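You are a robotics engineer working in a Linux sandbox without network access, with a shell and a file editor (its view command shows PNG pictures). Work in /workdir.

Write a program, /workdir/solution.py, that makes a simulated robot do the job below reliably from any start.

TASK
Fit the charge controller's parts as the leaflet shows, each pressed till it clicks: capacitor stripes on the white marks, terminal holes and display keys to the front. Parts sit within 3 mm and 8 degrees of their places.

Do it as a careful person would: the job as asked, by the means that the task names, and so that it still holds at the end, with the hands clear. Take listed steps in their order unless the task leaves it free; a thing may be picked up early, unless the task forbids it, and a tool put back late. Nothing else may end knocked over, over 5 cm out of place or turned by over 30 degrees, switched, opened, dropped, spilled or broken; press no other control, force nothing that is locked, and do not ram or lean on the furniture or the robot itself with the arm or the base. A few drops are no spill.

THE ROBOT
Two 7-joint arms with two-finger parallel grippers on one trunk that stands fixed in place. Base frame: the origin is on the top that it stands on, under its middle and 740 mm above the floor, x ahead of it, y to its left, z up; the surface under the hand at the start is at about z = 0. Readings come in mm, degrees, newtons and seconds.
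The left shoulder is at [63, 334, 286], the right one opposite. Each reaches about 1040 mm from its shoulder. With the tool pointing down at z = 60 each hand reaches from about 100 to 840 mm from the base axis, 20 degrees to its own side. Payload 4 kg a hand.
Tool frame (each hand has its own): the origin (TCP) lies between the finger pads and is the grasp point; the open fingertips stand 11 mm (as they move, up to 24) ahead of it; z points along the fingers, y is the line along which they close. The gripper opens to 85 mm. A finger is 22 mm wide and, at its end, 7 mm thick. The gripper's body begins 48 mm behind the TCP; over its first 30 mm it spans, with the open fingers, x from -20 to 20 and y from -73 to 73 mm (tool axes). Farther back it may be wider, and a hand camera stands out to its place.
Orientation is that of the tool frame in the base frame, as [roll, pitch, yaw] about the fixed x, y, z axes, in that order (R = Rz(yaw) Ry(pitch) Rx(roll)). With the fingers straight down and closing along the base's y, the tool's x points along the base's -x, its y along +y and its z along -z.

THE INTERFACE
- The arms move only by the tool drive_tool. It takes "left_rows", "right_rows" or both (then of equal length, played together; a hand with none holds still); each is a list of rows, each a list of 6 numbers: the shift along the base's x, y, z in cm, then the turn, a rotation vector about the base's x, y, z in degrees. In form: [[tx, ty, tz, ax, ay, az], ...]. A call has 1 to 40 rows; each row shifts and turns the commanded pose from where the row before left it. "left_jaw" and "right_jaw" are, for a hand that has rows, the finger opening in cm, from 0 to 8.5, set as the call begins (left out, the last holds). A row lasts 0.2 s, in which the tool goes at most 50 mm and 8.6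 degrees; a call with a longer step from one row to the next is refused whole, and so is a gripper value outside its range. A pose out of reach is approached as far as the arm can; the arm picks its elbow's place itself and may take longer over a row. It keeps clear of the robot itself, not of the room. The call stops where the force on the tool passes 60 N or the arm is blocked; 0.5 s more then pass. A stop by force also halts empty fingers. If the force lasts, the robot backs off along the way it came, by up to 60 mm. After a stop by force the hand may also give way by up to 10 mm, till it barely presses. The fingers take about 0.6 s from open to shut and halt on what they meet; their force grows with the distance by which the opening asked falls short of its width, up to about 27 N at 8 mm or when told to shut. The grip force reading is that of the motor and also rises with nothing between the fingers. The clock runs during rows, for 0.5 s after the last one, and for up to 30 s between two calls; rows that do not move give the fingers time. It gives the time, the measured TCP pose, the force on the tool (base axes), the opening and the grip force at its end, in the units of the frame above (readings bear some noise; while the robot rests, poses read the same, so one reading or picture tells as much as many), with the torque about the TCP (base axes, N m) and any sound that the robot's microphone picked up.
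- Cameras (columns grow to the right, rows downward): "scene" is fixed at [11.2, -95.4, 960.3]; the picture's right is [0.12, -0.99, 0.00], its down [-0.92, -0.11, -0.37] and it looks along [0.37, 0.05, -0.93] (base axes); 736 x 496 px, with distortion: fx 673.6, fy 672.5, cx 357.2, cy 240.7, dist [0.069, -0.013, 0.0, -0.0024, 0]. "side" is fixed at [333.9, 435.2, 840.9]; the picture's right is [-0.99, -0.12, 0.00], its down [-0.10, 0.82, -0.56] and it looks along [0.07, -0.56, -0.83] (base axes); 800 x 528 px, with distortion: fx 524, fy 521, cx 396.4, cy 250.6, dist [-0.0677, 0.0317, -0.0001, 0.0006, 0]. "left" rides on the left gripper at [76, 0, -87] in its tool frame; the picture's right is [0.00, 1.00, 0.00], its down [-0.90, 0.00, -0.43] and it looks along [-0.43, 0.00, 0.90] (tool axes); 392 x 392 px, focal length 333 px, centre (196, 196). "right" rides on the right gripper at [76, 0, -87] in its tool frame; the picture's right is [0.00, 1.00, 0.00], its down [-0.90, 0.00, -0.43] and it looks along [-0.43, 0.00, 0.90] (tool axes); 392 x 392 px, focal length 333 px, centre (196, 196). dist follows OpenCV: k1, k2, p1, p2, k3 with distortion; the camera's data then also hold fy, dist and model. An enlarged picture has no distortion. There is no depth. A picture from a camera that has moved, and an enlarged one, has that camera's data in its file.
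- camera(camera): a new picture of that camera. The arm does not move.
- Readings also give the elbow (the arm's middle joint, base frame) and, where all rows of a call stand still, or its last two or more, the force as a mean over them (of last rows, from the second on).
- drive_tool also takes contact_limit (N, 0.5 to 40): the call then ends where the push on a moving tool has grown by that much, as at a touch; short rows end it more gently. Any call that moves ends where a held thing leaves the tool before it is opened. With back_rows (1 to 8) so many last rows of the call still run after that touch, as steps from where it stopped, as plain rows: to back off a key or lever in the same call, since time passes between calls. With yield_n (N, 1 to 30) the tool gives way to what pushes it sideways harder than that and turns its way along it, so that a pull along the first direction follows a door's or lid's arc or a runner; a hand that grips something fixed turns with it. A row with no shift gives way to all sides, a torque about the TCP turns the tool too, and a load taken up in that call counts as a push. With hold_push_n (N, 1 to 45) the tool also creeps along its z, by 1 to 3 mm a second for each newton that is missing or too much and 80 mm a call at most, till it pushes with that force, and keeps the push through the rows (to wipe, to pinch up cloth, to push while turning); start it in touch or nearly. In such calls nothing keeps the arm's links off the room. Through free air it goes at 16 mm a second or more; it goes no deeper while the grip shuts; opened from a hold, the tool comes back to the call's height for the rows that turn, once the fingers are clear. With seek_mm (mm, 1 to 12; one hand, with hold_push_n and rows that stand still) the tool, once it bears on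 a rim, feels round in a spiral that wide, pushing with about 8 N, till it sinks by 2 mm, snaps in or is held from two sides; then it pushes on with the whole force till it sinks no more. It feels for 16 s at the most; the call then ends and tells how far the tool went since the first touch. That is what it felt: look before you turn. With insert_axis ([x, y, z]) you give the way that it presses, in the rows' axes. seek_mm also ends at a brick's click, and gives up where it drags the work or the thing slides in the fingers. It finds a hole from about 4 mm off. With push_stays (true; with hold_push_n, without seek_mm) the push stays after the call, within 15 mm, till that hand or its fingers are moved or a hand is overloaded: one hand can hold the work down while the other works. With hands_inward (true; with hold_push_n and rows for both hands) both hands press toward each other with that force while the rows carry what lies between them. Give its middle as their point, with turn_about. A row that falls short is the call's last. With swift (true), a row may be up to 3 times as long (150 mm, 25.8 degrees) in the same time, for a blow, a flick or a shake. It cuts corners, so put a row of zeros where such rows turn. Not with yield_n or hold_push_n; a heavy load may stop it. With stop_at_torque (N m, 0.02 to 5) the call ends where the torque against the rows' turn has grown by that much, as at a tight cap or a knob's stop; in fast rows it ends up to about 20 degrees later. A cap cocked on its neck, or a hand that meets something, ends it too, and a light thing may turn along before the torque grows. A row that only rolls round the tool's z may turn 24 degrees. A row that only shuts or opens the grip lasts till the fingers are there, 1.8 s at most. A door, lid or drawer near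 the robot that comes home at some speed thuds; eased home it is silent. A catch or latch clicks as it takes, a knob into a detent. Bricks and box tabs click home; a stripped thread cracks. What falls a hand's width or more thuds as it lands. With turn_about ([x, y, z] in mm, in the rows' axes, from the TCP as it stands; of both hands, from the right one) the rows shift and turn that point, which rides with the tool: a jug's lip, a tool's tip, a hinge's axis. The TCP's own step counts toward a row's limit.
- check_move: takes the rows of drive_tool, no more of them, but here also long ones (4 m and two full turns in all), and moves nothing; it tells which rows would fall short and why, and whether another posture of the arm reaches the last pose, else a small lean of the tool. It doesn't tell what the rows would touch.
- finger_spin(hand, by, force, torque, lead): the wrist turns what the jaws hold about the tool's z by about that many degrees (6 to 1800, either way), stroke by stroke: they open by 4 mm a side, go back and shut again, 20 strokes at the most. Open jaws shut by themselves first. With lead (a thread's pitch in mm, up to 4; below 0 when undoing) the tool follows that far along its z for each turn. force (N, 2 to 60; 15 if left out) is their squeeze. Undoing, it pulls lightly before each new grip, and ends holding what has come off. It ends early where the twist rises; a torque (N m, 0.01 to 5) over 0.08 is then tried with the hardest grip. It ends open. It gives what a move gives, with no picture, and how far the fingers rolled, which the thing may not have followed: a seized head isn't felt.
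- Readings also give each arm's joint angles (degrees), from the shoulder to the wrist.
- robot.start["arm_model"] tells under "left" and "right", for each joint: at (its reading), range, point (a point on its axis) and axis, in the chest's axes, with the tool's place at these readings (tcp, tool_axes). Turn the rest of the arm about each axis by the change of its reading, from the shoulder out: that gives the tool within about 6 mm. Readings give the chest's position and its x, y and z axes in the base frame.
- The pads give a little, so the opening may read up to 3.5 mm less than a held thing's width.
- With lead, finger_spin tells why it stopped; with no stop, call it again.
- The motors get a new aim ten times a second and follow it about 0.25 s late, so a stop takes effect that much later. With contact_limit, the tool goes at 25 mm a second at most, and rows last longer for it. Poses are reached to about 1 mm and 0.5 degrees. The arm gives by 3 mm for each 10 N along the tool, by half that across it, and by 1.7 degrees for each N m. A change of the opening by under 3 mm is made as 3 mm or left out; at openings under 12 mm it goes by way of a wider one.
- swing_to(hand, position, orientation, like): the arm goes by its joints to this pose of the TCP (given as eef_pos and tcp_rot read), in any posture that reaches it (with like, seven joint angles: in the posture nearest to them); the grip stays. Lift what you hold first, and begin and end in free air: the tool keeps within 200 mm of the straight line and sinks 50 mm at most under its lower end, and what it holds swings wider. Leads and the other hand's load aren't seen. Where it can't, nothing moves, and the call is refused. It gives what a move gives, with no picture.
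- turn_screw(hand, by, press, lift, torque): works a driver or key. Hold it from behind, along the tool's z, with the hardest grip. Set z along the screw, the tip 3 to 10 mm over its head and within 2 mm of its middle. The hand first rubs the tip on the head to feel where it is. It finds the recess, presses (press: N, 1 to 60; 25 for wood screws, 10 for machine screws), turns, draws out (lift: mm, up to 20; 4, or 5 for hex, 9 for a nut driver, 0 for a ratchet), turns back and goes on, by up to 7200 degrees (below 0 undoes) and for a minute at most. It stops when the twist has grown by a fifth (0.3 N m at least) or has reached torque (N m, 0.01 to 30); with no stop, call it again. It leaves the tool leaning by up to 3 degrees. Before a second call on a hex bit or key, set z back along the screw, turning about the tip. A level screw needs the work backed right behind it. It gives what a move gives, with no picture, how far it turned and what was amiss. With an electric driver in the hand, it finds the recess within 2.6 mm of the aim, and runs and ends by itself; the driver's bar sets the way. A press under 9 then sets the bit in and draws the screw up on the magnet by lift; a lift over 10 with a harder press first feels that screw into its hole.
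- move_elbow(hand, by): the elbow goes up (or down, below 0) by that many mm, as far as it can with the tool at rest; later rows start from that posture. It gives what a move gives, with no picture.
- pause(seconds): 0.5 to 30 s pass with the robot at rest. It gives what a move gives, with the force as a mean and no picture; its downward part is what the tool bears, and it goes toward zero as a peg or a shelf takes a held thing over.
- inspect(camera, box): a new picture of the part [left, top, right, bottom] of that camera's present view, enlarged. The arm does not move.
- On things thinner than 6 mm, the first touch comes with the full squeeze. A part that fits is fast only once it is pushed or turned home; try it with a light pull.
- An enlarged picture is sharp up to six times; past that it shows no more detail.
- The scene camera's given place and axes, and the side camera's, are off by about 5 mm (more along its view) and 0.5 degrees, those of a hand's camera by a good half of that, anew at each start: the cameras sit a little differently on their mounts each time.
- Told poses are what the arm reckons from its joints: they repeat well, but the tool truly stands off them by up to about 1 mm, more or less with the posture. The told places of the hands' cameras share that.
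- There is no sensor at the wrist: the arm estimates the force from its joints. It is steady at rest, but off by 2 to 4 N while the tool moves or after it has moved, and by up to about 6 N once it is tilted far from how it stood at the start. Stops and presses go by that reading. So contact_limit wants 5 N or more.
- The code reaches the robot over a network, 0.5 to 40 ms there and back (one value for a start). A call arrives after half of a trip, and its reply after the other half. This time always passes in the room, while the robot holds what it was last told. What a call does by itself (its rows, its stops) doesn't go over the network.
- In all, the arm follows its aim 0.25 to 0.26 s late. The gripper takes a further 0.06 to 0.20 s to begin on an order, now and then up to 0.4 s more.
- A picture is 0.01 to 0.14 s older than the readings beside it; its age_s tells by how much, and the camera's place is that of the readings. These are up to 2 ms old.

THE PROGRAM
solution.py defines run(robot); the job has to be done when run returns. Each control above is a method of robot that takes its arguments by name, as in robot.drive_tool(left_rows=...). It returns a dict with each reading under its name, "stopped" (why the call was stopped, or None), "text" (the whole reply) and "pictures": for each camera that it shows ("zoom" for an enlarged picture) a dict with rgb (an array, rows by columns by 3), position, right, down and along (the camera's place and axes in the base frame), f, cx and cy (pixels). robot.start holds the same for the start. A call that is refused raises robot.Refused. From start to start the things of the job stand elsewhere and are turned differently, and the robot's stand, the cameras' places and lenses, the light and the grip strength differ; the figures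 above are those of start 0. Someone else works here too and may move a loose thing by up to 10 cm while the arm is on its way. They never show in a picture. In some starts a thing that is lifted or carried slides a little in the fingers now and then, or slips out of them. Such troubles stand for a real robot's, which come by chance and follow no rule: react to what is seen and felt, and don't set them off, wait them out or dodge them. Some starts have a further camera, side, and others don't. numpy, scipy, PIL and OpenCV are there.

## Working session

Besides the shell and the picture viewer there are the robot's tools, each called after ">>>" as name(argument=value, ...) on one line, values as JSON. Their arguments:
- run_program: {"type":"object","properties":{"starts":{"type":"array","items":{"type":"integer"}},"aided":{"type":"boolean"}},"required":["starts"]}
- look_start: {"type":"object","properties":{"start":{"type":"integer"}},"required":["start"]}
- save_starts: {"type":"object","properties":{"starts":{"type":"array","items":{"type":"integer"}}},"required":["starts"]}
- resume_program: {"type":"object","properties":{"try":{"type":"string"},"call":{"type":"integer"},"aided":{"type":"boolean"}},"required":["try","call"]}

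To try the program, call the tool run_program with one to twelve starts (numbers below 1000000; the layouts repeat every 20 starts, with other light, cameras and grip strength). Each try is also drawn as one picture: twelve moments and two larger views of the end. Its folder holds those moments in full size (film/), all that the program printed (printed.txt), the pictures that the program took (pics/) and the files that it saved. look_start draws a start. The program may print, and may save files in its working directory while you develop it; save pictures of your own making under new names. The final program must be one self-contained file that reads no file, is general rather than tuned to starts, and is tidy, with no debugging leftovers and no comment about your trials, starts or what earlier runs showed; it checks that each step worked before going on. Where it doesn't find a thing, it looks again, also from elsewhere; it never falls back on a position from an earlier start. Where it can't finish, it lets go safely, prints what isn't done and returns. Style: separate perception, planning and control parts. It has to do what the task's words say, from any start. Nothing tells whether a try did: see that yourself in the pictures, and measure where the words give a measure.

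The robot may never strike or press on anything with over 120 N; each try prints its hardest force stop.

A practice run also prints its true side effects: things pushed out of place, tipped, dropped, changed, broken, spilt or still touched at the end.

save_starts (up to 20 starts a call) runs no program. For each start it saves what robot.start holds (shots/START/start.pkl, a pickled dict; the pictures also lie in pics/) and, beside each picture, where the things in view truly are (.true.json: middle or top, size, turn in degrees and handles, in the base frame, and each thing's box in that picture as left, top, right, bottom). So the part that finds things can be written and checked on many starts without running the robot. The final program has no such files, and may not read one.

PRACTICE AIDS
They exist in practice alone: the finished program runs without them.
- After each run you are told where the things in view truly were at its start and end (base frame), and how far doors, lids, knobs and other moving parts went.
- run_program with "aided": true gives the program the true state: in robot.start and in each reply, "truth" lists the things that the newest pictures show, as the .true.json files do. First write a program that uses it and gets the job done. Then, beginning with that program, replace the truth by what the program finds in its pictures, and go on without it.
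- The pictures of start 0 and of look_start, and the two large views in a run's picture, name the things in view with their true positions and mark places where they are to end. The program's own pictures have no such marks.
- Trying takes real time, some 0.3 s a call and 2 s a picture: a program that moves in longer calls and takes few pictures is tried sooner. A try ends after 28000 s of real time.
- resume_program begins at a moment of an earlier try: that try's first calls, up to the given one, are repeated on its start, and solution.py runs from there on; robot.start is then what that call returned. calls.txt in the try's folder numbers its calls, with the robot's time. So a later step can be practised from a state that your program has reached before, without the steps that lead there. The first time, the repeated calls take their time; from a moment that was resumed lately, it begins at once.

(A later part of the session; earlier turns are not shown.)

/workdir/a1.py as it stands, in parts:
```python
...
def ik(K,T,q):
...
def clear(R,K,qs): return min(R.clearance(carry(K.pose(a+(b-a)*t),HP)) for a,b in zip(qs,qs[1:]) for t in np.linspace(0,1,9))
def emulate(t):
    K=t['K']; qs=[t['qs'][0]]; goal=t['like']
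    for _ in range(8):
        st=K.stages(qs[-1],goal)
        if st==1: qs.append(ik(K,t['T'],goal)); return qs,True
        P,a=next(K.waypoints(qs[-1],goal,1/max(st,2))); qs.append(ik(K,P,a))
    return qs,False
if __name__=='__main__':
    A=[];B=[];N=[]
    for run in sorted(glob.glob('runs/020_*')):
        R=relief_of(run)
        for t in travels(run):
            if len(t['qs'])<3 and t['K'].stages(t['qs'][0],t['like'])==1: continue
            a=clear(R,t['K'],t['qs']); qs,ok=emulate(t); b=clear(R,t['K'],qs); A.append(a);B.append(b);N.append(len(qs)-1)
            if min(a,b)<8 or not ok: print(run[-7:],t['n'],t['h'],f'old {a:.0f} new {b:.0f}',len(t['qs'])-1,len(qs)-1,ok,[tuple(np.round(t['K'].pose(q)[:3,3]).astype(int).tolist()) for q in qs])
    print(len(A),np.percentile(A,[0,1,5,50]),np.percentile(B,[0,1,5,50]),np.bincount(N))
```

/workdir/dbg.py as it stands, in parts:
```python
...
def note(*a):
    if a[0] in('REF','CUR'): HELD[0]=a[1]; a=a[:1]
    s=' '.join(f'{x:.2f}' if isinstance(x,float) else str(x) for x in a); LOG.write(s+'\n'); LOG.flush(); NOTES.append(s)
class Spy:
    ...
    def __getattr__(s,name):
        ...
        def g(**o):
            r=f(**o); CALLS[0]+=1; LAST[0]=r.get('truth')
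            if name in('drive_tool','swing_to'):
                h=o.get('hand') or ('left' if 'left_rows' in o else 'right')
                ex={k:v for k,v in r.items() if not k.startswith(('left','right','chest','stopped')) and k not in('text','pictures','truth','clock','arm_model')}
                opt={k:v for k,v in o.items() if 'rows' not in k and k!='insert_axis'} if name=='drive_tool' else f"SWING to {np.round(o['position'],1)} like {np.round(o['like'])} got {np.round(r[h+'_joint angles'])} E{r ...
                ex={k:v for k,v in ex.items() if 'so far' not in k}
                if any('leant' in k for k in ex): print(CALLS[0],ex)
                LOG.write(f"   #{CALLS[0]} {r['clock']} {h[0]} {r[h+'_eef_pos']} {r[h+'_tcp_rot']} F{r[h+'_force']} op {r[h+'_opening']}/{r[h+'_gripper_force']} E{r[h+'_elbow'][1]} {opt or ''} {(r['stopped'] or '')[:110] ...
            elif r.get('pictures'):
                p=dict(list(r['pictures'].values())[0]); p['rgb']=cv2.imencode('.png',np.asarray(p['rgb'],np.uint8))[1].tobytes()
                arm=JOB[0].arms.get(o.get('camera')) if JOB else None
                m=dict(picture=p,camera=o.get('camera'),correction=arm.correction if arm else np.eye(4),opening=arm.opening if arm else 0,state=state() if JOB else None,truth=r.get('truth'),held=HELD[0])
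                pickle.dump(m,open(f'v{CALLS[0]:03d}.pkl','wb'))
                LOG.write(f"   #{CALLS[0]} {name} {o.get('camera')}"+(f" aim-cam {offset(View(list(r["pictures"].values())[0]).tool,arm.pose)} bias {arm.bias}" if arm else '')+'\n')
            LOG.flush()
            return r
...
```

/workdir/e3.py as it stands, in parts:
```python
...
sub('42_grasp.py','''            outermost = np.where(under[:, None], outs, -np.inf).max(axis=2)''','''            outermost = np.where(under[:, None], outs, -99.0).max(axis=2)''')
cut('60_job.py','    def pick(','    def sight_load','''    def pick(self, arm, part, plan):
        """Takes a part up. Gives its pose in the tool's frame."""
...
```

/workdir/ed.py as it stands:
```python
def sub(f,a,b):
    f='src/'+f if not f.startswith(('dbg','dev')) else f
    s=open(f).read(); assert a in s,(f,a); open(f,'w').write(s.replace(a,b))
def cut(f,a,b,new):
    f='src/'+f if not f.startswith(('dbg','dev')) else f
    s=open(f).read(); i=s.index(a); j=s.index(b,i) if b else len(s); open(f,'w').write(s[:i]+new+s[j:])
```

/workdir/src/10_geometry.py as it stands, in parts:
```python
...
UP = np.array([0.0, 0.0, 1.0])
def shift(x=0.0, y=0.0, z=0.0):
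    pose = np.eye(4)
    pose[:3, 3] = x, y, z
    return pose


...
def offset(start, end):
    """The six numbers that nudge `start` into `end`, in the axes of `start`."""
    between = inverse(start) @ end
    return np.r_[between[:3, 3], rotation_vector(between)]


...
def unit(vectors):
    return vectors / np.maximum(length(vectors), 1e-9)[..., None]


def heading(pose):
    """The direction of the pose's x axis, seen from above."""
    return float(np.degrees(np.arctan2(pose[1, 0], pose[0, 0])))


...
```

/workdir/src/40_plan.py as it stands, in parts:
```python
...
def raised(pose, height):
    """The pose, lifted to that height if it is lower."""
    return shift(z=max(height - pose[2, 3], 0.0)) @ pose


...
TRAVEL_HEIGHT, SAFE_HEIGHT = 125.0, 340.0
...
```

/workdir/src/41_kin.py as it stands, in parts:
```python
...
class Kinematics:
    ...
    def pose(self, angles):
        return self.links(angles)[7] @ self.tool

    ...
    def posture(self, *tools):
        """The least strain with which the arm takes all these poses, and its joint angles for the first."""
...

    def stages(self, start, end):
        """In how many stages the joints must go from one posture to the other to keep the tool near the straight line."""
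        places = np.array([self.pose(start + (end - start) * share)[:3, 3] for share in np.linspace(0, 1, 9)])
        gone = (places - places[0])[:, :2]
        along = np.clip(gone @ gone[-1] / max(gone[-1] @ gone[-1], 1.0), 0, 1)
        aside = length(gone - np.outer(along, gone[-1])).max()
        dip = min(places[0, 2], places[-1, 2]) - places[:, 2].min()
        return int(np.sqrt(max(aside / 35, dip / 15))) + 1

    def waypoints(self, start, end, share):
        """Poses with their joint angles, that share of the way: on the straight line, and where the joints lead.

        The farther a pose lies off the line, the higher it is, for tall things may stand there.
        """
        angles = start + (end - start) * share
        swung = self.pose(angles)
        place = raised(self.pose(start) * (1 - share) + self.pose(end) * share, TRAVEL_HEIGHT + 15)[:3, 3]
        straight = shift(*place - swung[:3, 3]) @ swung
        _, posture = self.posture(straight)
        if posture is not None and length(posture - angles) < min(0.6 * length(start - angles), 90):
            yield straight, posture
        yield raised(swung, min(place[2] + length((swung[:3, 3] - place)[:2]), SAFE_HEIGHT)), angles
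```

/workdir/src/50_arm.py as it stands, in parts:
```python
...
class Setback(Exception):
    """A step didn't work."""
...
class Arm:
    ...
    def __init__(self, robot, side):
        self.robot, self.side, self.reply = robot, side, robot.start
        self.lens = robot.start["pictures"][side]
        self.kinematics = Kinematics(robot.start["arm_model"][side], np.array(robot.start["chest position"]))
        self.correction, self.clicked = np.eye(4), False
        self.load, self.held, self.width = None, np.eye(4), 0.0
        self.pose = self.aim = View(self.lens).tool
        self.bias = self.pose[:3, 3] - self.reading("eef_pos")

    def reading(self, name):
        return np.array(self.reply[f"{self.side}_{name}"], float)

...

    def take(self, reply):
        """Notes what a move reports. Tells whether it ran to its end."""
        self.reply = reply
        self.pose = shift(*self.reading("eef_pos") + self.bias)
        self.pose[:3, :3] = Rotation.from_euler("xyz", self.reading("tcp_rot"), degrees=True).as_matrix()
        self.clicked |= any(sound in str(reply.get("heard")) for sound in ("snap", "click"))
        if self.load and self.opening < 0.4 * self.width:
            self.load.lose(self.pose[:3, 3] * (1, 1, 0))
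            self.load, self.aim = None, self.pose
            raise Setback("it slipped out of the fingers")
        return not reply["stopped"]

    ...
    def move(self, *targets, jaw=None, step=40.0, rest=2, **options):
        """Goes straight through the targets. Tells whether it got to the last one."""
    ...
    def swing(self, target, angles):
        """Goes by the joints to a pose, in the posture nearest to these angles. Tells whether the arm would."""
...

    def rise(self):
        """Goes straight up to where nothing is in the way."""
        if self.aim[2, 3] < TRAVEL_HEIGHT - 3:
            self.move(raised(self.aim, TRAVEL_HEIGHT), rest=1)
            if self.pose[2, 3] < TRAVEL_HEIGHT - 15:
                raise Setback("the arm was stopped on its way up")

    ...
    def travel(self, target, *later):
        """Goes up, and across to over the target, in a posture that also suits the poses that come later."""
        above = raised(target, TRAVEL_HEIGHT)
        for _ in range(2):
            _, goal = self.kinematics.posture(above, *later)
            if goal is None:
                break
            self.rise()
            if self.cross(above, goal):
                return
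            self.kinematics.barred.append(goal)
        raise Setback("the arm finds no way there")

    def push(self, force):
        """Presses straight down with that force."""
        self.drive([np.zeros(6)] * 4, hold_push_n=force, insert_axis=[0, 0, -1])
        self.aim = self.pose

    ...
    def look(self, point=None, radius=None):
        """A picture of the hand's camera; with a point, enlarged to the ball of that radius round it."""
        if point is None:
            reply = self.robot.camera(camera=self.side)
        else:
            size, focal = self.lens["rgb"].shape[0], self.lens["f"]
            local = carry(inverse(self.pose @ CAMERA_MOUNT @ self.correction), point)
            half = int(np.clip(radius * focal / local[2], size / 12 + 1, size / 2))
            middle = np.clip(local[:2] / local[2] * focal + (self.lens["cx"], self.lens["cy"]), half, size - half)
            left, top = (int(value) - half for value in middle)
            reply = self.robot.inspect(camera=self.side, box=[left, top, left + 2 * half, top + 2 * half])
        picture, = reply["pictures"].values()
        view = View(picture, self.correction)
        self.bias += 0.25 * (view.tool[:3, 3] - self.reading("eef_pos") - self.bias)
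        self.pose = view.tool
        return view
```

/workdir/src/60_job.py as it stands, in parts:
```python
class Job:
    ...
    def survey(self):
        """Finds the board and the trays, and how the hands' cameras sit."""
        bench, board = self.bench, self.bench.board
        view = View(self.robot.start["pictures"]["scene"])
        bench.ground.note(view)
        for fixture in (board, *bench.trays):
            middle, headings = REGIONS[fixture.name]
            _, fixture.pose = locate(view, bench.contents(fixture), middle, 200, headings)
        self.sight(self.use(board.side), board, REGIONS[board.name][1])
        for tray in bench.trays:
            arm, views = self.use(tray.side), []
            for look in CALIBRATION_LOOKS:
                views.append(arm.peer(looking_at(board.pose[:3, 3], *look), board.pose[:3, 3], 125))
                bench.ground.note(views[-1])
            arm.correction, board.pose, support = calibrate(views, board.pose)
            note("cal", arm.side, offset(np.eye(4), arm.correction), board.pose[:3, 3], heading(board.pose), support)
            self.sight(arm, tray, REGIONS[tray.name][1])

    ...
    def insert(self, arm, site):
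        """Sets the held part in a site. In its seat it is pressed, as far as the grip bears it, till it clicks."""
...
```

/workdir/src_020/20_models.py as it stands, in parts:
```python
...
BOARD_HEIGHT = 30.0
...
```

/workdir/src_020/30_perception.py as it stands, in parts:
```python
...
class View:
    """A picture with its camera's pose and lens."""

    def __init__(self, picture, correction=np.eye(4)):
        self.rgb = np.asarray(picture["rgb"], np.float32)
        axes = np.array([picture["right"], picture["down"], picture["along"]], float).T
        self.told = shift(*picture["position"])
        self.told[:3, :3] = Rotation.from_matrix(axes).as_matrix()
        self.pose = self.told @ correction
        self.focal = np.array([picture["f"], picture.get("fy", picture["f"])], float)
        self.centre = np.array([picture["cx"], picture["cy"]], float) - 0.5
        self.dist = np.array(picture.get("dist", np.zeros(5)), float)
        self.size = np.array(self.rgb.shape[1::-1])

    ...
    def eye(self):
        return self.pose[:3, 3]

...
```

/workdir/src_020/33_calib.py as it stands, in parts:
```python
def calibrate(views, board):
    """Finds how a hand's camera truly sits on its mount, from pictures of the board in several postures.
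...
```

```bash
cd /workdir; python - <<'EOF'
from ed import *
sub('41_kin.py','''    def stages(self, start, end):
        """In how many stages the joints must go from one posture to the other to keep the tool near the straight line."""''','''    def bulge(self, start, end):
        """How far the tool leaves the straight line as the joints go from one posture to the other; 1 is harmless."""''')
sub('41_kin.py','return int(np.sqrt(max(aside / 35, dip / 15))) + 1','return max(aside / 35, dip / 15)')
cut('50_arm.py','    def rise(self):','    def push(','''    def rise(self, height):
        if self.aim[2, 3] < height - 3:
            self.move(raised(self.aim, height), rest=1)
            if self.pose[2, 3] < TRAVEL_HEIGHT - 15:
                raise Setback("the arm was stopped on its way up")

    def cross(self, target, goal):
        """Swings to a pose and posture, in stages where the way is long. Tells whether it got there."""
        for _ in range(8):
            now = self.reading("joint angles")
            stages = int(np.sqrt(self.kinematics.bulge(now, goal))) + 1
            if stages == 1 and self.swing(target, goal):
                return True
            if not any(self.swing(*point) for point in self.kinematics.waypoints(now, goal, 1 / max(stages, 2))):
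                self.move(shift(*unit(target[:3, 3] + 100 * UP - self.aim[:3, 3]) * 60) @ self.aim)
        return False

    def travel(self, target, *later):
        """Goes up, and across to over the target, in a posture that also suits the poses that come later.

        A wide swing is made high up, over everything on the bench.
        """
        above, over = raised(target, TRAVEL_HEIGHT), raised(target, SAFE_HEIGHT)
        for _ in range(2):
            _, goal = self.kinematics.posture(above, *later)
            if goal is None:
                break
            self.rise(TRAVEL_HEIGHT)
            if self.kinematics.bulge(self.reading("joint angles"), goal) > 2.5:
                self.rise(SAFE_HEIGHT)
                _, high = self.kinematics.posture(over, above, *later)
                if high is not None:
                    self.cross(over, high)
            if self.cross(above, goal):
                return
            self.kinematics.barred.append(goal)
        raise Setback("the arm finds no way there")

''')
s=open('a1.py').read()
i=s.index('def emulate'); j=s.index("if __name__")
s=s[:i]+'''def emulate(t):
    K=t['K']; qs=[t['qs'][0]]; goal=t['like']; legs=[(t['T'],goal)]
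    if K.bulge(qs[0],goal)>2.5:
        P=K.pose(qs[0])
        for h in np.linspace(P[2,3],max(SAFE_HEIGHT,P[2,3]),4)[1:]: qs.append(ik(K,raised(P,h),qs[-1]))
        over=raised(t['T'],SAFE_HEIGHT); high=K.posture(over,t['T'])[1]
        if high is not None: legs.insert(0,(over,high))
        else: print('no high')
    for T,g in legs:
      for _ in range(8):
        st=int(np.sqrt(K.bulge(qs[-1],g)))+1
        if st==1: qs.append(ik(K,T,g)); break
        P,a=next(K.waypoints(qs[-1],g,1/max(st,2))); qs.append(ik(K,P,a))
      else: return qs,False
    return qs,True
'''+s[j:].replace("t['K'].stages(t['qs'][0],t['like'])==1","t['K'].bulge(t['qs'][0],t['like'])<2").replace("if min(a,b)<8 or not ok","if t['K'].bulge(t['qs'][0],t['like'])>2.5 or not ok")
open('a1.py','w').write(s)
EOF
export OMP_NUM_THREADS=1 OPENBLAS_NUM_THREADS=1; time python a1.py | cut -c1-260
```

```text
start69 85 l old 54 new 82 2 13 False [(280, -3, 125), (280, -3, 197), (280, -3, 268), (280, -3, 340), (254, -31, 340), (228, -53, 340), (360, 118, 340), (508, 130, 340), (526, 33, 340), (476, -40, 335), (359, -93, 275), (262, -103, 243), (202, -98, 231), (174
start69 92 l old 41 new 94 2 7 True [(228, -52, 126), (228, -52, 197), (228, -52, 269), (228, -52, 340), (441, -112, 423), (498, -68, 409), (330, -51, 340), (330, -51, 261)]
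start69 216 l old 115 new 113 2 6 True [(300, 319, 220), (300, 319, 260), (300, 319, 300), (300, 319, 340), (231, 76, 340), (163, -160, 340), (163, -160, 125)]
start69 265 r old 17 new 86 3 7 True [(135, -127, 126), (135, -127, 197), (135, -127, 269), (135, -127, 340), (108, -215, 340), (190, -137, 340), (273, -65, 340), (273, -65, 126)]
start69 380 l old 116 new 114 2 6 True [(300, 319, 221), (300, 319, 261), (300, 319, 300), (300, 319, 340), (226, 82, 340), (154, -150, 340), (154, -150, 125)]
start69 416 l old 116 new 114 2 6 True [(299, 319, 220), (299, 319, 260), (299, 319, 300), (299, 319, 340), (226, 82, 340), (154, -149, 340), (154, -149, 125)]
start69 452 l old 114 new 113 2 6 True [(299, 319, 221), (299, 319, 261), (299, 319, 300), (299, 319, 340), (231, 77, 340), (164, -160, 340), (164, -160, 125)]
start69 497 r old 13 new 86 3 7 True [(134, -162, 126), (134, -162, 197), (134, -162, 269), (134, -162, 340), (118, -243, 340), (195, -151, 340), (274, -65, 340), (274, -65, 126)]
start69 760 r old 16 new 82 3 7 True [(135, -126, 126), (135, -126, 198), (135, -126, 269), (135, -126, 340), (112, -212, 340), (193, -136, 340), (275, -65, 340), (275, -65, 126)]
start69 913 l old 64 new 82 3 7 True [(178, 74, 126), (178, 74, 197), (178, 74, 269), (178, 74, 340), (214, 61, 340), (286, -1, 340), (327, -123, 340), (327, -123, 125)]
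start69 1118 l old 54 new 82 3 7 True [(211, 106, 126), (211, 106, 197), (211, 106, 269), (211, 106, 340), (227, 96, 340), (281, 56, 340), (321, -30, 340), (321, -30, 126)]
start69 1201 r old 37 new 89 2 7 True [(387, -168, 127), (387, -168, 198), (387, -168, 269), (387, -168, 340), (393, -199, 341), (397, -219, 340), (415, -240, 340), (415, -240, 126)]
start69 1260 r old 69 new 76 2 6 True [(293, -113, 127), (293, -113, 198), (293, -113, 269), (293, -113, 340), (337, -178, 340), (397, -193, 340), (397, -193, 126)]
start69 1267 l old 79 new 71 2 7 True [(299, 319, 221), (299, 319, 260), (299, 319, 300), (299, 319, 340), (307, 157, 340), (315, 1, 340), (314, -1, 231), (315, 1, 125)]
start69 1338 r old 65 new 76 2 6 True [(292, -113, 126), (292, -113, 198), (292, -113, 269), (292, -113, 340), (338, -177, 340), (398, -193, 340), (398, -193, 127)]
start69 1408 r old 69 new 76 2 6 True [(293, -114, 126), (293, -114, 197), (293, -114, 269), (293, -114, 340), (338, -178, 340), (398, -193, 340), (398, -193, 126)]
start69 1426 r old 38 new 97 2 7 True [(387, -166, 127), (387, -166, 198), (387, -166, 269), (387, -166, 340), (393, -197, 341), (397, -217, 340), (415, -239, 340), (415, -239, 127)]
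start69 1494 r old 63 new 76 2 6 True [(293, -114, 126), (292, -114, 198), (293, -114, 269), (293, -114, 340), (337, -179, 340), (398, -193, 340), (397, -193, 126)]
start69 1583 r old 44 new 96 2 7 True [(386, -182, 126), (386, -182, 197), (386, -182, 269), (386, -182, 340), (391, -212, 341), (394, -232, 340), (413, -255, 340), (413, -255, 126)]
start69 1641 r old 67 new 76 2 6 True [(293, -113, 127), (293, -113, 198), (293, -113, 269), (293, -113, 340), (337, -177, 340), (397, -191, 340), (397, -191, 126)]
start69 1714 r old 68 new 76 2 6 True [(292, -115, 126), (292, -115, 198), (292, -115, 269), (292, -115, 340), (337, -179, 340), (398, -194, 340), (397, -194, 126)]
start69 1788 r old 64 new 76 2 6 True [(293, -114, 126), (293, -114, 198), (293, -114, 269), (293, -114, 340), (338, -178, 340), (398, -193, 340), (398, -193, 126)]
start69 1814 r old 37 new 96 2 7 True [(387, -172, 126), (387, -172, 197), (387, -172, 269), (387, -172, 340), (392, -203, 341), (396, -223, 340), (414, -245, 340), (414, -245, 126)]
start69 1823 l old 76 new 79 2 6 True [(333, -58, 231), (333, -58, 267), (333, -58, 304), (333, -58, 340), (314, 35, 340), (313, 33, 232), (314, 35, 126)]
start69 1826 l old 72 new 75 2 5 True [(314, 35, 126), (314, 35, 197), (314, 35, 269), (314, 35, 340), (350, 0, 340), (350, 0, 125)]
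start69 1873 r old 65 new 76 2 6 True [(293, -114, 126), (293, -114, 198), (293, -114, 269), (293, -114, 340), (338, -177, 340), (397, -190, 340), (397, -190, 126)]
start69 1880 l old 75 new 79 2 7 True [(299, 319, 221), (299, 319, 260), (299, 319, 300), (299, 319, 340), (306, 151, 340), (315, -12, 340), (315, -14, 231), (315, -12, 126)]
start69 1896 r old 47 new 92 2 7 True [(386, -183, 127), (386, -183, 198), (386, -183, 269), (386, -183, 340), (390, -214, 341), (393, -234, 340), (412, -257, 340), (412, -257, 126)]
start69 1947 r old 65 new 76 2 6 True [(292, -115, 126), (292, -115, 198), (292, -115, 269), (292, -115, 340), (338, -179, 340), (398, -193, 340), (398, -193, 126)]
start69 1973 r old 37 new 88 2 7 True [(387, -169, 126), (387, -169, 197), (387, -169, 269), (387, -169, 340), (392, -200, 341), (396, -221, 340), (414, -242, 340), (414, -242, 127)]
start69 2032 r old 69 new 76 2 6 True [(294, -115, 126), (293, -115, 197), (293, -115, 269), (293, -115, 340), (338, -179, 340), (398, -193, 340), (397, -193, 126)]
start69 2039 l old 80 new 71 2 7 True [(300, 319, 220), (299, 319, 260), (299, 319, 300), (300, 319, 340), (307, 157, 340), (315, 1, 340), (314, -1, 231), (315, 1, 126)]
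start69 2102 r old 69 new 76 2 6 True [(292, -114, 126), (292, -114, 198), (292, -114, 269), (292, -114, 340), (338, -178, 340), (398, -193, 340), (398, -193, 126)]
start71 329 r old -15 new 100 2 6 True [(457, -183, 127), (457, -183, 198), (457, -183, 269), (457, -183, 340), (493, -237, 340), (529, -298, 340), (529, -298, 127)]
start71 336 r old 52 new 88 2 6 True [(485, -255, 127), (485, -255, 198), (485, -255, 269), (485, -255, 340), (475, -186, 340), (466, -124, 340), (466, -124, 126)]
start71 347 r old -11 new 13 2 6 True [(449, -169, 127), (449, -169, 198), (449, -169, 269), (449, -169, 340), (485, -223, 340), (521, -283, 340), (521, -283, 126)]
start71 357 r old 57 new 87 2 6 True [(451, -138, 127), (451, -138, 198), (451, -138, 269), (451, -138, 340), (471, -186, 340), (491, -240, 340), (491, -240, 127)]
start71 389 r old -31 new 100 2 6 True [(467, -183, 127), (467, -183, 198), (467, -183, 269), (467, -183, 340), (503, -239, 340), (540, -301, 340), (540, -301, 127)]
start71 467 r old 3 new 100 2 6 True [(457, -183, 127), (457, -183, 198), (457, -183, 269), (457, -183, 340), (492, -237, 340), (528, -298, 340), (528, -298, 127)]
start71 474 r old 51 new 89 2 6 True [(485, -254, 127), (485, -255, 198), (485, -254, 269), (485, -254, 340), (476, -187, 340), (468, -125, 340), (468, -125, 127)]
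start71 477 r old 48 new 89 2 6 True [(468, -125, 127), (468, -125, 198), (468, -125, 269), (468, -125, 340), (477, -158, 341), (495, -196, 340), (495, -196, 127)]
start71 485 r old -13 new 14 2 6 True [(449, -169, 127), (449, -169, 198), (449, -169, 269), (449, -169, 340), (485, -223, 340), (520, -284, 340), (520, -284, 126)]
start71 510 r old -33 new 98 2 6 True [(467, -182, 127), (467, -182, 198), (467, -182, 269), (467, -182, 340), (503, -238, 340), (540, -301, 340), (540, -301, 127)]
start71 600 r old 72 new 99 2 6 True [(494, -196, 126), (494, -196, 197), (494, -196, 269), (494, -196, 340), (473, -177, 338), (450, -169, 340), (450, -169, 127)]
start71 603 r old -14 new 13 2 6 True [(450, -169, 127), (450, -169, 198), (450, -169, 269), (450, -169, 340), (486, -223, 340), (521, -283, 340), (521, -283, 126)]
start71 615 r old 58 new 88 2 6 True [(449, -148, 127), (449, -148, 198), (449, -148, 269), (449, -148, 340), (469, -196, 340), (489, -251, 340), (489, -251, 127)]
start71 638 r old -38 new 99 2 6 True [(467, -183, 127), (467, -183, 198), (467, -183, 269), (467, -183, 340), (504, -238, 340), (540, -300, 340), (540, -300, 127)]
start71 734 r old -15 new 100 2 6 True [(457, -182, 127), (457, -182, 198), (457, -182, 269), (457, -182, 340), (492, -236, 340), (528, -297, 340), (528, -297, 127)]
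start71 741 r old 52 new 88 2 6 True [(484, -254, 127), (484, -254, 198), (484, -254, 269), (484, -254, 340), (475, -187, 340), (467, -125, 340), (467, -126, 126)]
start71 744 r old 40 new 88 2 6 True [(467, -126, 126), (467, -126, 197), (467, -126, 269), (467, -126, 340), (477, -159, 341), (496, -197, 340), (496, -197, 127)]
start71 752 r old -9 new 14 2 6 True [(450, -169, 127), (450, -169, 198), (450, -169, 269), (450, -169, 340), (485, -223, 340), (520, -284, 340), (520, -284, 126)]
start71 777 r old -34 new 84 2 6 True [(467, -182, 127), (467, -182, 198), (467, -182, 269), (467, -182, 340), (503, -237, 340), (539, -300, 340), (539, -300, 127)]
start71 865 r old -8 new 100 2 6 True [(457, -183, 127), (457, -183, 198), (457, -183, 269), (457, -183, 340), (493, -237, 340), (528, -298, 340), (528, -298, 127)]
start71 886 r old 52 new 88 2 6 True [(468, -129, 126), (468, -129, 198), (468, -129, 269), (468, -129, 340), (477, -162, 341), (495, -201, 340), (495, -201, 126)]
start71 889 r old 56 new 93 2 6 True [(495, -200, 126), (495, -201, 197), (495, -201, 269), (495, -201, 340), (472, -176, 340), (450, -157, 340), (450, -157, 127)]
start71 892 r old 62 new 93 2 6 True [(450, -157, 127), (450, -157, 198), (450, -157, 269), (450, -157, 340), (470, -205, 340), (490, -260, 340), (490, -260, 126)]
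start71 901 r old -7 new 14 2 6 True [(451, -171, 127), (451, -171, 198), (451, -171, 269), (451, -171, 340), (487, -224, 340), (522, -284, 340), (522, -284, 127)]
start71 924 r old -27 new 99 2 6 True [(466, -181, 127), (466, -181, 198), (466, -181, 269), (466, -181, 340), (502, -237, 340), (539, -300, 340), (539, -300, 126)]
start71 996 r old -11 new 100 2 6 True [(457, -183, 127), (457, -183, 198), (457, -183, 269), (457, -183, 340), (492, -237, 340), (528, -298, 340), (528, -298, 126)]
start71 1018 r old 50 new 88 2 6 True [(467, -129, 127), (467, -129, 198), (467, -129, 269), (467, -129, 340), (476, -162, 341), (495, -201, 340), (495, -201, 127)]
start71 1021 r old 54 new 88 2 6 True [(495, -201, 127), (495, -201, 198), (495, -201, 269), (495, -201, 340), (471, -169, 340), (449, -143, 340), (449, -143, 127)]
start71 1024 r old 58 new 88 2 6 True [(449, -143, 127), (449, -143, 198), (449, -143, 269), (449, -143, 340), (470, -191, 340), (491, -245, 340), (490, -245, 127)]
start71 1033 r old -9 new 14 2 6 True [(450, -170, 127), (450, -170, 198), (450, -170, 269), (450, -170, 340), (486, -223, 340), (521, -283, 340), (521, -283, 127)]
start71 1056 r old -27 new 99 2 6 True [(465, -181, 127), (465, -181, 198), (465, -181, 269), (465, -181, 340), (502, -237, 340), (539, -301, 340), (539, -301, 127)]
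start71 1134 r old 60 new 88 2 6 True [(449, -146, 127), (449, -146, 198), (449, -146, 269), (449, -146, 340), (469, -194, 340), (490, -250, 340), (490, -250, 127)]
start71 1150 r old 58 new 66 2 6 True [(451, -136, 127), (451, -136, 198), (451, -136, 269), (451, -136, 340), (471, -184, 340), (491, -238, 340), (491, -238, 127)]
start71 1159 r old -8 new 14 2 6 True [(450, -170, 127), (450, -170, 198), (450, -170, 269), (450, -170, 340), (486, -223, 340), (522, -283, 340), (522, -283, 127)]
start71 1172 r old -8 new 100 2 6 True [(455, -184, 127), (455, -184, 198), (455, -184, 269), (455, -184, 340), (490, -237, 340), (525, -298, 340), (525, -298, 127)]
start71 1190 r old -29 new 98 2 6 True [(467, -183, 127), (467, -183, 198), (467, -183, 269), (467, -183, 340), (503, -238, 340), (539, -301, 340), (539, -301, 126)]
start71 1278 r old 36 new 89 2 6 True [(467, -125, 127), (467, -125, 198), (467, -125, 269), (467, -125, 340), (477, -159, 341), (496, -197, 340), (496, -197, 127)]
start71 1281 r old 51 new 93 2 6 True [(496, -197, 127), (496, -198, 198), (496, -197, 269), (496, -197, 340), (473, -172, 340), (451, -153, 340), (451, -153, 127)]
start71 1284 r old 61 new 93 2 6 True [(451, -153, 127), (451, -153, 198), (451, -153, 269), (451, -153, 340), (471, -200, 340), (492, -254, 340), (492, -254, 127)]
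start71 1294 r old 57 new 89 2 6 True [(450, -141, 127), (450, -141, 198), (450, -141, 269), (450, -141, 340), (470, -189, 340), (490, -244, 340), (490, -244, 126)]
start71 1307 r old -15 new 100 2 6 True [(454, -184, 126), (454, -184, 198), (454, -184, 269), (454, -184, 340), (490, -237, 340), (526, -297, 340), (526, -297, 126)]
start71 1318 r old -4 new 14 2 6 True [(447, -169, 126), (447, -169, 198), (447, -169, 269), (447, -169, 340), (483, -223, 340), (518, -284, 340), (518, -284, 127)]
start71 1334 r old -31 new 99 2 6 True [(467, -181, 126), (467, -181, 197), (467, -181, 269), (467, -181, 340), (503, -238, 340), (540, -301, 340), (540, -301, 127)]
start71 1429 r old 48 new 88 2 6 True [(467, -125, 127), (467, -125, 198), (467, -125, 269), (467, -125, 340), (477, -159, 341), (495, -197, 340), (495, -197, 127)]
start71 1432 r old 51 new 89 2 6 True [(495, -197, 127), (495, -197, 198), (495, -197, 269), (495, -197, 340), (471, -170, 340), (449, -149, 340), (449, -149, 127)]
start71 1435 r old 61 new 89 2 6 True [(449, -149, 127), (449, -149, 198), (449, -149, 269), (449, -149, 340), (469, -198, 340), (489, -254, 340), (489, -253, 127)]
start71 1445 r old -8 new 14 2 6 True [(449, -170, 127), (449, -170, 198), (449, -170, 269), (449, -170, 340), (485, -223, 340), (520, -284, 340), (520, -284, 127)]
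start71 1460 r old -13 new 100 2 6 True [(454, -184, 127), (454, -184, 198), (454, -184, 269), (454, -184, 340), (489, -238, 340), (525, -298, 340), (525, -298, 127)]
start71 1478 r old -30 new 84 2 6 True [(469, -182, 126), (469, -182, 198), (469, -182, 269), (469, -182, 340), (505, -238, 340), (541, -300, 340), (541, -300, 126)]
start71 1568 r old 73 new 100 2 6 True [(494, -197, 127), (494, -197, 198), (494, -197, 269), (494, -197, 340), (476, -183, 338), (457, -183, 340), (457, -183, 126)]
start71 1571 r old -13 new 100 2 6 True [(457, -183, 127), (457, -183, 198), (457, -183, 269), (457, -183, 340), (493, -237, 340), (528, -298, 340), (528, -298, 127)]
start71 1583 r old -7 new 13 2 6 True [(449, -170, 126), (449, -170, 198), (449, -170, 269), (449, -170, 340), (485, -224, 340), (521, -284, 340), (521, -284, 127)]
start71 1594 r old 58 new 89 2 6 True [(450, -145, 127), (450, -145, 198), (450, -145, 269), (450, -145, 340), (471, -193, 340), (491, -248, 340), (491, -248, 127)]
start71 1615 r old -35 new 99 2 6 True [(466, -181, 127), (466, -181, 198), (466, -181, 269), (466, -181, 340), (502, -237, 340), (539, -300, 340), (539, -300, 126)]
start71 1705 r old 71 new 100 2 6 True [(495, -195, 126), (495, -195, 198), (495, -195, 269), (495, -195, 340), (477, -183, 338), (457, -182, 340), (457, -182, 127)]
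start71 1708 r old -11 new 100 2 6 True [(457, -183, 127), (457, -183, 198), (457, -183, 269), (457, -183, 340), (493, -236, 340), (529, -297, 340), (529, -297, 126)]
start71 1720 r old -7 new 29 2 6 True [(449, -171, 126), (449, -171, 198), (449, -171, 269), (449, -171, 340), (485, -224, 340), (520, -285, 340), (520, -285, 127)]
start71 1731 r old 59 new 88 2 6 True [(449, -149, 126), (449, -149, 198), (449, -149, 269), (449, -149, 340), (470, -198, 340), (490, -254, 340), (490, -254, 127)]
start71 1831 r old 57 new 89 2 6 True [(449, -149, 127), (449, -149, 198), (449, -149, 269), (449, -149, 340), (469, -198, 340), (489, -254, 340), (489, -254, 126)]
start71 1842 r old -7 new 14 2 6 True [(450, -171, 127), (450, -171, 198), (450, -171, 269), (450, -171, 340), (486, -224, 340), (522, -284, 340), (522, -284, 127)]
start71 1865 r old -34 new 99 2 6 True [(467, -181, 127), (467, -181, 198), (467, -181, 269), (467, -181, 340), (503, -237, 340), (539, -300, 340), (539, -300, 127)]
start71 1965 r old 68 new 100 2 6 True [(493, -195, 126), (493, -195, 197), (493, -195, 269), (493, -195, 340), (476, -183, 338), (456, -183, 340), (456, -183, 127)]
start71 1968 r old -15 new 100 2 6 True [(456, -183, 127), (456, -183, 198), (456, -183, 269), (456, -183, 340), (492, -237, 340), (528, -298, 340), (528, -298, 126)]
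start71 1980 r old 57 new 86 2 6 True [(450, -141, 126), (450, -141, 198), (450, -141, 269), (450, -141, 340), (471, -188, 340), (492, -243, 340), (492, -243, 127)]
start71 1993 r old -8 new 14 2 6 True [(447, -163, 127), (447, -163, 198), (447, -163, 269), (447, -163, 340), (484, -219, 340), (520, -281, 340), (520, -281, 127)]
start71 2011 r old -37 new 99 2 6 True [(468, -182, 126), (468, -182, 198), (468, -182, 269), (468, -182, 340), (504, -238, 340), (541, -301, 340), (540, -301, 127)]
start71 2099 r old 36 new 88 2 6 True [(468, -124, 127), (468, -125, 198), (468, -125, 269), (468, -125, 340), (477, -158, 341), (495, -197, 340), (495, -197, 127)]
start71 2102 r old 53 new 88 2 6 True [(495, -197, 127), (495, -197, 198), (495, -197, 269), (495, -197, 340), (472, -167, 340), (450, -144, 340), (450, -144, 126)]
start71 2105 r old 57 new 88 2 6 True [(450, -144, 126), (450, -144, 198), (450, -144, 269), (450, -144, 340), (471, -192, 340), (491, -247, 340), (491, -247, 127)]
start71 2129 r old -19 new 4 2 6 True [(448, -161, 126), (448, -161, 198), (448, -161, 269), (448, -161, 340), (484, -216, 340), (521, -278, 340), (521, -278, 127)]
start71 2147 r old -35 new 84 2 6 True [(467, -182, 127), (467, -182, 198), (467, -182, 269), (467, -182, 340), (503, -237, 340), (539, -300, 340), (539, -300, 127)]
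start71 2154 r old 49 new 110 2 6 True [(494, -255, 127), (494, -255, 198), (494, -255, 269), (494, -255, 340), (477, -216, 338), (459, -189, 340), (459, -189, 126)]
start71 2157 r old -18 new 110 2 6 True [(459, -189, 127), (459, -189, 198), (459, -189, 269), (459, -189, 340), (495, -243, 340), (530, -303, 340), (530, -303, 127)]
start71 2237 r old 59 new 88 2 6 True [(449, -149, 127), (449, -149, 198), (449, -149, 269), (449, -149, 340), (469, -198, 340), (489, -254, 340), (489, -254, 126)]
start71 2242 r old 80 new 100 2 6 True [(476, -221, 127), (476, -221, 198), (476, -221, 269), (476, -221, 340), (464, -189, 338), (450, -170, 340), (450, -170, 127)]
start71 2245 r old -8 new 13 2 6 True [(450, -170, 127), (450, -170, 198), (450, -170, 269), (450, -170, 340), (485, -223, 340), (521, -284, 340), (521, -284, 127)]
start71 2257 r old 48 new 88 2 6 True [(467, -128, 127), (467, -128, 198), (467, -128, 269), (467, -128, 340), (476, -162, 341), (495, -200, 340), (495, -200, 127)]
start71 2277 r old -13 new 100 2 6 True [(454, -183, 126), (454, -183, 198), (454, -183, 269), (454, -183, 340), (489, -238, 340), (525, -298, 340), (525, -298, 126)]
start71 2295 r old -32 new 100 2 6 True [(468, -183, 127), (468, -183, 198), (468, -183, 269), (468, -183, 340), (505, -239, 340), (541, -302, 340), (541, -302, 126)]
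start71 2374 r old 40 new 88 2 6 True [(468, -126, 127), (468, -126, 198), (468, -126, 269), (468, -126, 340), (478, -159, 341), (496, -197, 340), (496, -197, 127)]
start71 2377 r old 56 new 99 2 6 True [(496, -197, 127), (496, -197, 198), (496, -197, 269), (496, -197, 340), (474, -178, 338), (451, -170, 340), (450, -170, 126)]
start71 2380 r old -8 new 14 2 6 True [(451, -170, 127), (451, -170, 198), (451, -170, 269), (451, -170, 340), (486, -223, 340), (521, -284, 340), (521, -284, 127)]
start71 2392 r old 57 new 86 2 6 True [(450, -144, 127), (450, -144, 198), (450, -144, 269), (450, -144, 340), (470, -191, 340), (491, -245, 340), (491, -245, 127)]
start71 2405 r old -13 new 100 2 6 True [(454, -183, 127), (454, -183, 198), (454, -183, 269), (454, -183, 340), (489, -237, 340), (525, -298, 340), (525, -298, 127)]
start71 2423 r old -29 new 83 2 6 True [(468, -182, 127), (468, -183, 198), (468, -182, 269), (468, -182, 340), (504, -238, 340), (540, -300, 340), (540, -300, 126)]
start71 2516 r old 49 new 63 2 6 True [(452, -137, 127), (452, -137, 198), (452, -137, 269), (452, -137, 340), (472, -183, 340), (492, -237, 340), (492, -237, 127)]
start71 2526 r old -7 new 14 2 6 True [(449, -169, 127), (449, -169, 198), (449, -169, 269), (449, -169, 340), (485, -222, 340), (521, -283, 340), (521, -283, 127)]
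start71 2541 r old -15 new 100 2 6 True [(454, -184, 127), (454, -184, 198), (454, -184, 269), (454, -184, 340), (490, -237, 340), (526, -298, 340), (526, -298, 127)]
start71 2559 r old -27 new 99 2 6 True [(466, -182, 127), (466, -182, 198), (466, -182, 269), (466, -182, 340), (502, -238, 340), (539, -300, 340), (539, -300, 127)]
start71 2648 r old 63 new 100 2 6 True [(494, -196, 127), (494, -196, 198), (494, -196, 269), (494, -196, 340), (476, -183, 338), (457, -182, 340), (457, -182, 126)]
start71 2651 r old -10 new 100 2 6 True [(457, -182, 127), (457, -182, 198), (457, -182, 269), (457, -182, 340), (493, -237, 340), (529, -298, 340), (529, -298, 127)]
start71 2663 r old 62 new 94 2 6 True [(450, -158, 127), (450, -158, 198), (450, -158, 269), (450, -158, 340), (471, -205, 340), (491, -260, 340), (491, -260, 127)]
start71 2688 r old 0 new 13 2 6 True [(448, -169, 127), (448, -169, 198), (448, -169, 269), (448, -169, 340), (483, -223, 340), (518, -283, 340), (518, -283, 127)]
start71 2704 r old -27 new 99 2 6 True [(466, -182, 127), (466, -182, 198), (466, -182, 269), (466, -182, 340), (503, -238, 340), (539, -301, 340), (539, -301, 126)]
start71 2791 r old 48 new 88 2 6 True [(467, -125, 127), (467, -125, 198), (467, -125, 269), (467, -125, 340), (477, -158, 341), (495, -196, 340), (495, -196, 126)]
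start71 2794 r old 54 new 88 2 6 True [(495, -196, 126), (495, -196, 198), (495, -196, 269), (495, -196, 340), (472, -167, 340), (450, -144, 340), (450, -144, 126)]
start71 2797 r old 57 new 88 2 6 True [(450, -144, 126), (450, -144, 197), (450, -144, 269), (450, -144, 340), (471, -192, 340), (491, -247, 340), (491, -247, 127)]
start71 2808 r old -15 new 13 2 6 True [(451, -170, 126), (450, -170, 198), (451, -170, 269), (451, -170, 340), (486, -223, 340), (521, -283, 340), (521, -283, 126)]
start71 2821 r old -13 new 100 2 6 True [(454, -184, 126), (454, -184, 198), (454, -184, 269), (454, -184, 340), (490, -237, 340), (525, -297, 340), (525, -297, 127)]
start71 2839 r old -32 new 84 2 6 True [(466, -182, 126), (466, -182, 198), (466, -182, 269), (466, -182, 340), (503, -238, 340), (540, -300, 340), (540, -300, 127)]
start71 2846 r old 52 new 93 2 6 True [(493, -255, 127), (493, -255, 198), (493, -255, 269), (493, -255, 340), (470, -202, 340), (448, -155, 340), (448, -155, 127)]
start71 2849 r old 69 new 93 2 6 True [(448, -155, 127), (448, -155, 198), (448, -155, 269), (448, -155, 340), (468, -203, 340), (488, -258, 340), (488, -258, 126)]
start71 2935 r old 40 new 89 2 6 True [(468, -126, 127), (468, -126, 198), (468, -126, 269), (468, -126, 340), (477, -159, 341), (496, -197, 340), (496, -197, 127)]
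start71 2938 r old 49 new 100 2 6 True [(496, -197, 127), (496, -198, 198), (496, -197, 269), (496, -197, 340), (473, -181, 340), (451, -170, 340), (451, -170, 127)]
start71 2941 r old -9 new 14 2 6 True [(451, -170, 127), (451, -170, 198), (451, -170, 269), (451, -170, 340), (486, -223, 340), (521, -283, 340), (521, -283, 127)]
start71 2968 r old -9 new 110 2 6 True [(461, -189, 126), (461, -189, 198), (461, -189, 269), (461, -189, 340), (496, -243, 340), (531, -304, 340), (531, -304, 126)]
start71 2975 r old 61 new 89 2 6 True [(489, -260, 127), (488, -260, 198), (489, -260, 269), (489, -260, 340), (468, -197, 340), (449, -139, 340), (449, -139, 127)]
start71 2978 r old 57 new 86 2 6 True [(449, -139, 127), (449, -139, 198), (449, -139, 269), (449, -139, 340), (470, -187, 340), (490, -241, 340), (490, -241, 127)]
start72 172 l old 93 new 90 2 6 True [(298, 321, 220), (298, 321, 260), (298, 321, 300), (298, 321, 340), (295, 98, 340), (294, -119, 340), (293, -119, 138)]
start72 413 r old 115 new 115 2 6 True [(431, -214, 127), (431, -214, 198), (431, -214, 269), (431, -214, 340), (421, -268, 501), (411, -328, 662), (411, -328, 662)]
start72 425 l old -78 new -76 3 8 True [(432, -165, 126), (432, -165, 197), (432, -165, 269), (432, -165, 340), (454, -32, 340), (600, 152, 340), (767, 222, 340), (758, 62, 340), (454, -32, 126)]
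start72 433 l old -70 new 97 4 8 True [(454, -32, 126), (454, -32, 197), (454, -32, 268), (454, -32, 340), (666, 63, 452), (700, 285, 475), (499, 299, 408), (299, 320, 340), (299, 320, 221)]
start72 459 r old -132 new -28 3 12 True [(300, -349, 222), (300, -349, 261), (300, -349, 301), (300, -349, 340), (344, -271, 342), (389, -193, 344), (416, -145, 340), (445, -125, 340), (572, -304, 340), (715, -456, 340), (583, -291, 227), (578, -198, 233), (4
start72 464 r old -95 new 83 3 8 True [(445, -126, 126), (445, -125, 198), (445, -125, 269), (445, -125, 340), (662, -254, 433), (660, -380, 450), (554, -408, 392), (382, -319, 340), (382, -319, 244)]
start72 739 l old 66 new 73 3 7 True [(376, -110, 125), (376, -110, 197), (376, -110, 268), (376, -110, 340), (648, 56, 378), (543, 158, 359), (440, 267, 340), (440, 267, 125)]
start75 88 l old 108 new 108 2 6 True [(236, 51, 126), (236, 51, 197), (236, 51, 268), (236, 51, 340), (324, 186, 500), (413, 328, 661), (413, 329, 661)]
no high
start75 100 r old 66 new 101 2 4 True [(212, 70, 126), (212, 70, 197), (212, 70, 269), (212, 70, 340), (192, -16, 127)]
start75 166 l old 59 new 83 4 7 True [(152, -1, 126), (152, -1, 197), (152, -1, 269), (152, -1, 340), (185, 1, 342), (201, 1, 342), (224, 7, 340), (224, 7, 125)]
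start75 178 l old 49 new 83 2 7 True [(172, -32, 126), (172, -32, 197), (172, -32, 269), (172, -32, 340), (233, -60, 340), (295, -82, 340), (292, -83, 230), (295, -82, 126)]
start75 425 l old 112 new 114 2 6 True [(301, 320, 221), (301, 320, 261), (301, 320, 300), (301, 320, 340), (228, 100, 340), (156, -114, 340), (156, -114, 125)]
start76 1213 l old 110 new 114 2 6 True [(301, 319, 221), (301, 319, 260), (301, 319, 300), (301, 319, 340), (243, 82, 340), (187, -149, 340), (187, -149, 125)]
start77 307 l old 60 new 82 2 6 True [(205, 73, 126), (205, 74, 197), (205, 74, 269), (205, 74, 340), (294, 120, 340), (383, 173, 340), (383, 173, 125)]
no high
start77 426 l old 96 new 88 2 5 True [(299, 320, 220), (299, 320, 260), (299, 320, 300), (299, 320, 340), (298, 95, 238), (294, -125, 138)]
1052 [-132.37  -32.72   -6.96   96.46] [-76.1   13.5   58.14  99.73] [  0  75 817   4   1   2 130  18   3   0   0   0   1   1]
real	0m28.054s
user	0m27.540s
sys	0m0.315s
```

```bash
cd /workdir; python - <<'EOF'
from ed import *
sub('50_arm.py','above, over = raised(target, TRAVEL_HEIGHT), raised(target, SAFE_HEIGHT)','above = raised(target, TRAVEL_HEIGHT)')
sub('50_arm.py','''                _, high = self.kinematics.posture(over, above, *later)
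                if high is not None:
                    self.cross(over, high)
''','''                self.cross(*self.kinematics.aloft(goal))
''')
sub('41_kin.py','''    def waypoints(''','''    def aloft(self, angles):
        """The pose and the joint angles at which the arm, bent like that, is lifted well up from its shoulder."""
        for lift in range(0, 41, 5):
            lifted = angles - lift * self.senses * np.eye(7)[1]
            if self.pose(lifted)[2, 3] > SAFE_HEIGHT - 20:
                break
        return self.pose(lifted), lifted

    def waypoints(''')
s=open('a1.py').read()
s=s.replace('''        over=raised(t['T'],SAFE_HEIGHT); high=K.posture(over,t['T'])[1]
        if high is not None: legs.insert(0,(over,high))
        else: print('no high')
''','''        legs.insert(0,K.aloft(goal))
''').replace("if t['K'].bulge(t['qs'][0],t['like'])>2.5 or not ok","if t['K'].bulge(t['qs'][0],t['like'])>4.5 or not ok or (b<8 and '71' not in run)")
open('a1.py','w').write(s)
EOF
export OMP_NUM_THREADS=1 OPENBLAS_NUM_THREADS=1; time python a1.py | cut -c1-300 | tail -20
```

```text
start69 265 r old 17 new 86 3 8 True [(135, -127, 126), (135, -127, 197), (135, -127, 269), (135, -127, 340), (84, -229, 340), (172, -272, 340), (295, -196, 340), (287, -28, 346), (273, -65, 126)]
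start69 497 r old 13 new 86 3 8 True [(134, -162, 126), (134, -162, 197), (134, -162, 269), (134, -162, 340), (106, -288, 340), (211, -293, 340), (315, -195, 340), (287, -28, 346), (274, -65, 126)]
start69 760 r old 16 new 82 3 8 True [(135, -126, 126), (135, -126, 198), (135, -126, 269), (135, -126, 340), (103, -259, 340), (202, -269, 340), (306, -183, 340), (287, -28, 346), (275, -65, 126)]
start69 913 l old 64 new 82 3 8 True [(178, 74, 126), (178, 74, 197), (178, 74, 269), (178, 74, 340), (198, 77, 340), (267, 52, 340), (299, -47, 349), (332, -147, 357), (327, -123, 125)]
start69 1118 l old 54 new 82 3 7 True [(211, 106, 126), (211, 106, 197), (211, 106, 269), (211, 106, 340), (241, 116, 340), (285, 26, 333), (330, -64, 327), (321, -30, 126)]
start70 487 r old 3 new 1 3 3 True [(202, -166, 127), (283, -66, 140), (324, -16, 140), (367, 30, 126)]
start72 425 l old -78 new 49 3 7 True [(432, -165, 126), (432, -165, 197), (432, -165, 269), (432, -165, 340), (730, -47, 367), (738, -55, 433), (474, -55, 362), (454, -32, 126)]
start72 433 l old -70 new 97 4 8 True [(454, -32, 126), (454, -32, 197), (454, -32, 268), (454, -32, 340), (644, 114, 505), (624, 283, 505), (493, 359, 419), (303, 312, 328), (299, 320, 221)]
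start72 459 r old -132 new 83 3 8 True [(300, -349, 222), (300, -349, 261), (300, -349, 301), (300, -349, 340), (508, -482, 340), (656, -448, 382), (653, -263, 369), (476, -114, 359), (445, -125, 126)]
start72 464 r old -95 new 83 3 7 True [(445, -126, 126), (445, -125, 198), (445, -125, 269), (445, -125, 340), (623, -226, 441), (588, -366, 438), (385, -312, 328), (382, -319, 244)]
start75 166 l old 59 new 83 4 5 True [(152, -1, 126), (152, -1, 197), (152, -1, 269), (152, -1, 340), (279, 6, 262), (224, 7, 125)]
1052 [-132.37  -32.72   -6.96   96.46] [ 0.71 13.67 58.24 99.85] [  0  75 817   4   0   8  61  81   6]
real	0m26.192s
user	0m25.821s
sys	0m0.355s
```

```bash
cd /workdir; python - <<'EOF'
from ed import *
sub('30_perception.py','''    """A picture with its camera's pose and lens."""

    def __init__(self, picture, correction=np.eye(4)):''','''    """A picture with its camera's pose and lens. The camera's told height is taken as too low by `datum`."""

    def __init__(self, picture, correction=np.eye(4), datum=0.0):''')
sub('30_perception.py','self.told = shift(*picture["position"])','self.told = shift(*picture["position"] + datum * UP)')
sub('50_arm.py','self.correction, self.clicked = np.eye(4), False','self.correction, self.datum, self.clicked = np.eye(4), 0.0, False')
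sub('50_arm.py','view = View(picture, self.correction)','view = View(picture, self.correction, self.datum)')
sub('50_arm.py','''    def take(self, reply):''','''    def adjust(self, correction, datum):
        """Takes on how its camera truly sits, and by how much its heights read too low."""
        self.correction, self.datum, self.bias = correction, datum, self.bias + datum * UP
        self.pose, self.aim = shift(z=datum) @ self.pose, shift(z=datum) @ self.aim

    def take(self, reply):''')
sub('60_job.py','''            arm.correction, board.pose, support = calibrate(views, board.pose)
            note("cal", arm.side, offset(np.eye(4), arm.correction), board.pose[:3, 3], heading(board.pose), support)
''','''            correction, seen, support = calibrate(views, board.pose)
            arm.adjust(correction, BOARD_HEIGHT - seen[2, 3])
            board.pose = shift(z=arm.datum) @ seen
            note("cal", arm.side, offset(np.eye(4), arm.correction), seen[:3, 3], heading(board.pose), support)
''')
sub('dbg.py',"                m=dict(picture=p,","                p['position']=np.array(p['position'])+(arm.datum if arm else 0)*UP\n                m=dict(picture=p,")
sub('dbg.py','View(list(r["pictures"].values())[0]).tool','View(list(r["pictures"].values())[0],datum=arm.datum).tool')
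EOF
cat z10.py | head -20; python z10.py 2>&1 | tail -30 | cut -c1-220
```

```text
import glob,re,sys,numpy as np
num=lambda l:[float(x) for x in re.findall(r'-?\d+\.?\d*',l)]
LEAD={'red':6,'yel':6,'buz':4,'dis':6,'gre':7,'blu':7,'men':9,'rel':4,'rin':4,'hea':16,'cap':4}
for run in sorted(sum([glob.glob(f'runs/{r}_*') for r in sys.argv[1:]],[])):
    T=[]
    def flush():
        global T
        if len(T)>1: print(run[5:],name[:6],'lead',LEAD[name[:3]],plan[:32],' '.join(f'({a:.1f},{b:.1f},{c:.1f})' for a,b,c in T[:7]),len(T))
        T=[]
    for l in open(run+'/log.txt'):
        if l.startswith(('=====','plan')): flush()
        if l.startswith('====='): name=l[6:].strip()
        if l.startswith('plan'): plan=re.sub(r'\.\d+','',l[5:].split('[')[0])
        if l.startswith('touch'): T.append(num(l)[:3])
    flush()
```

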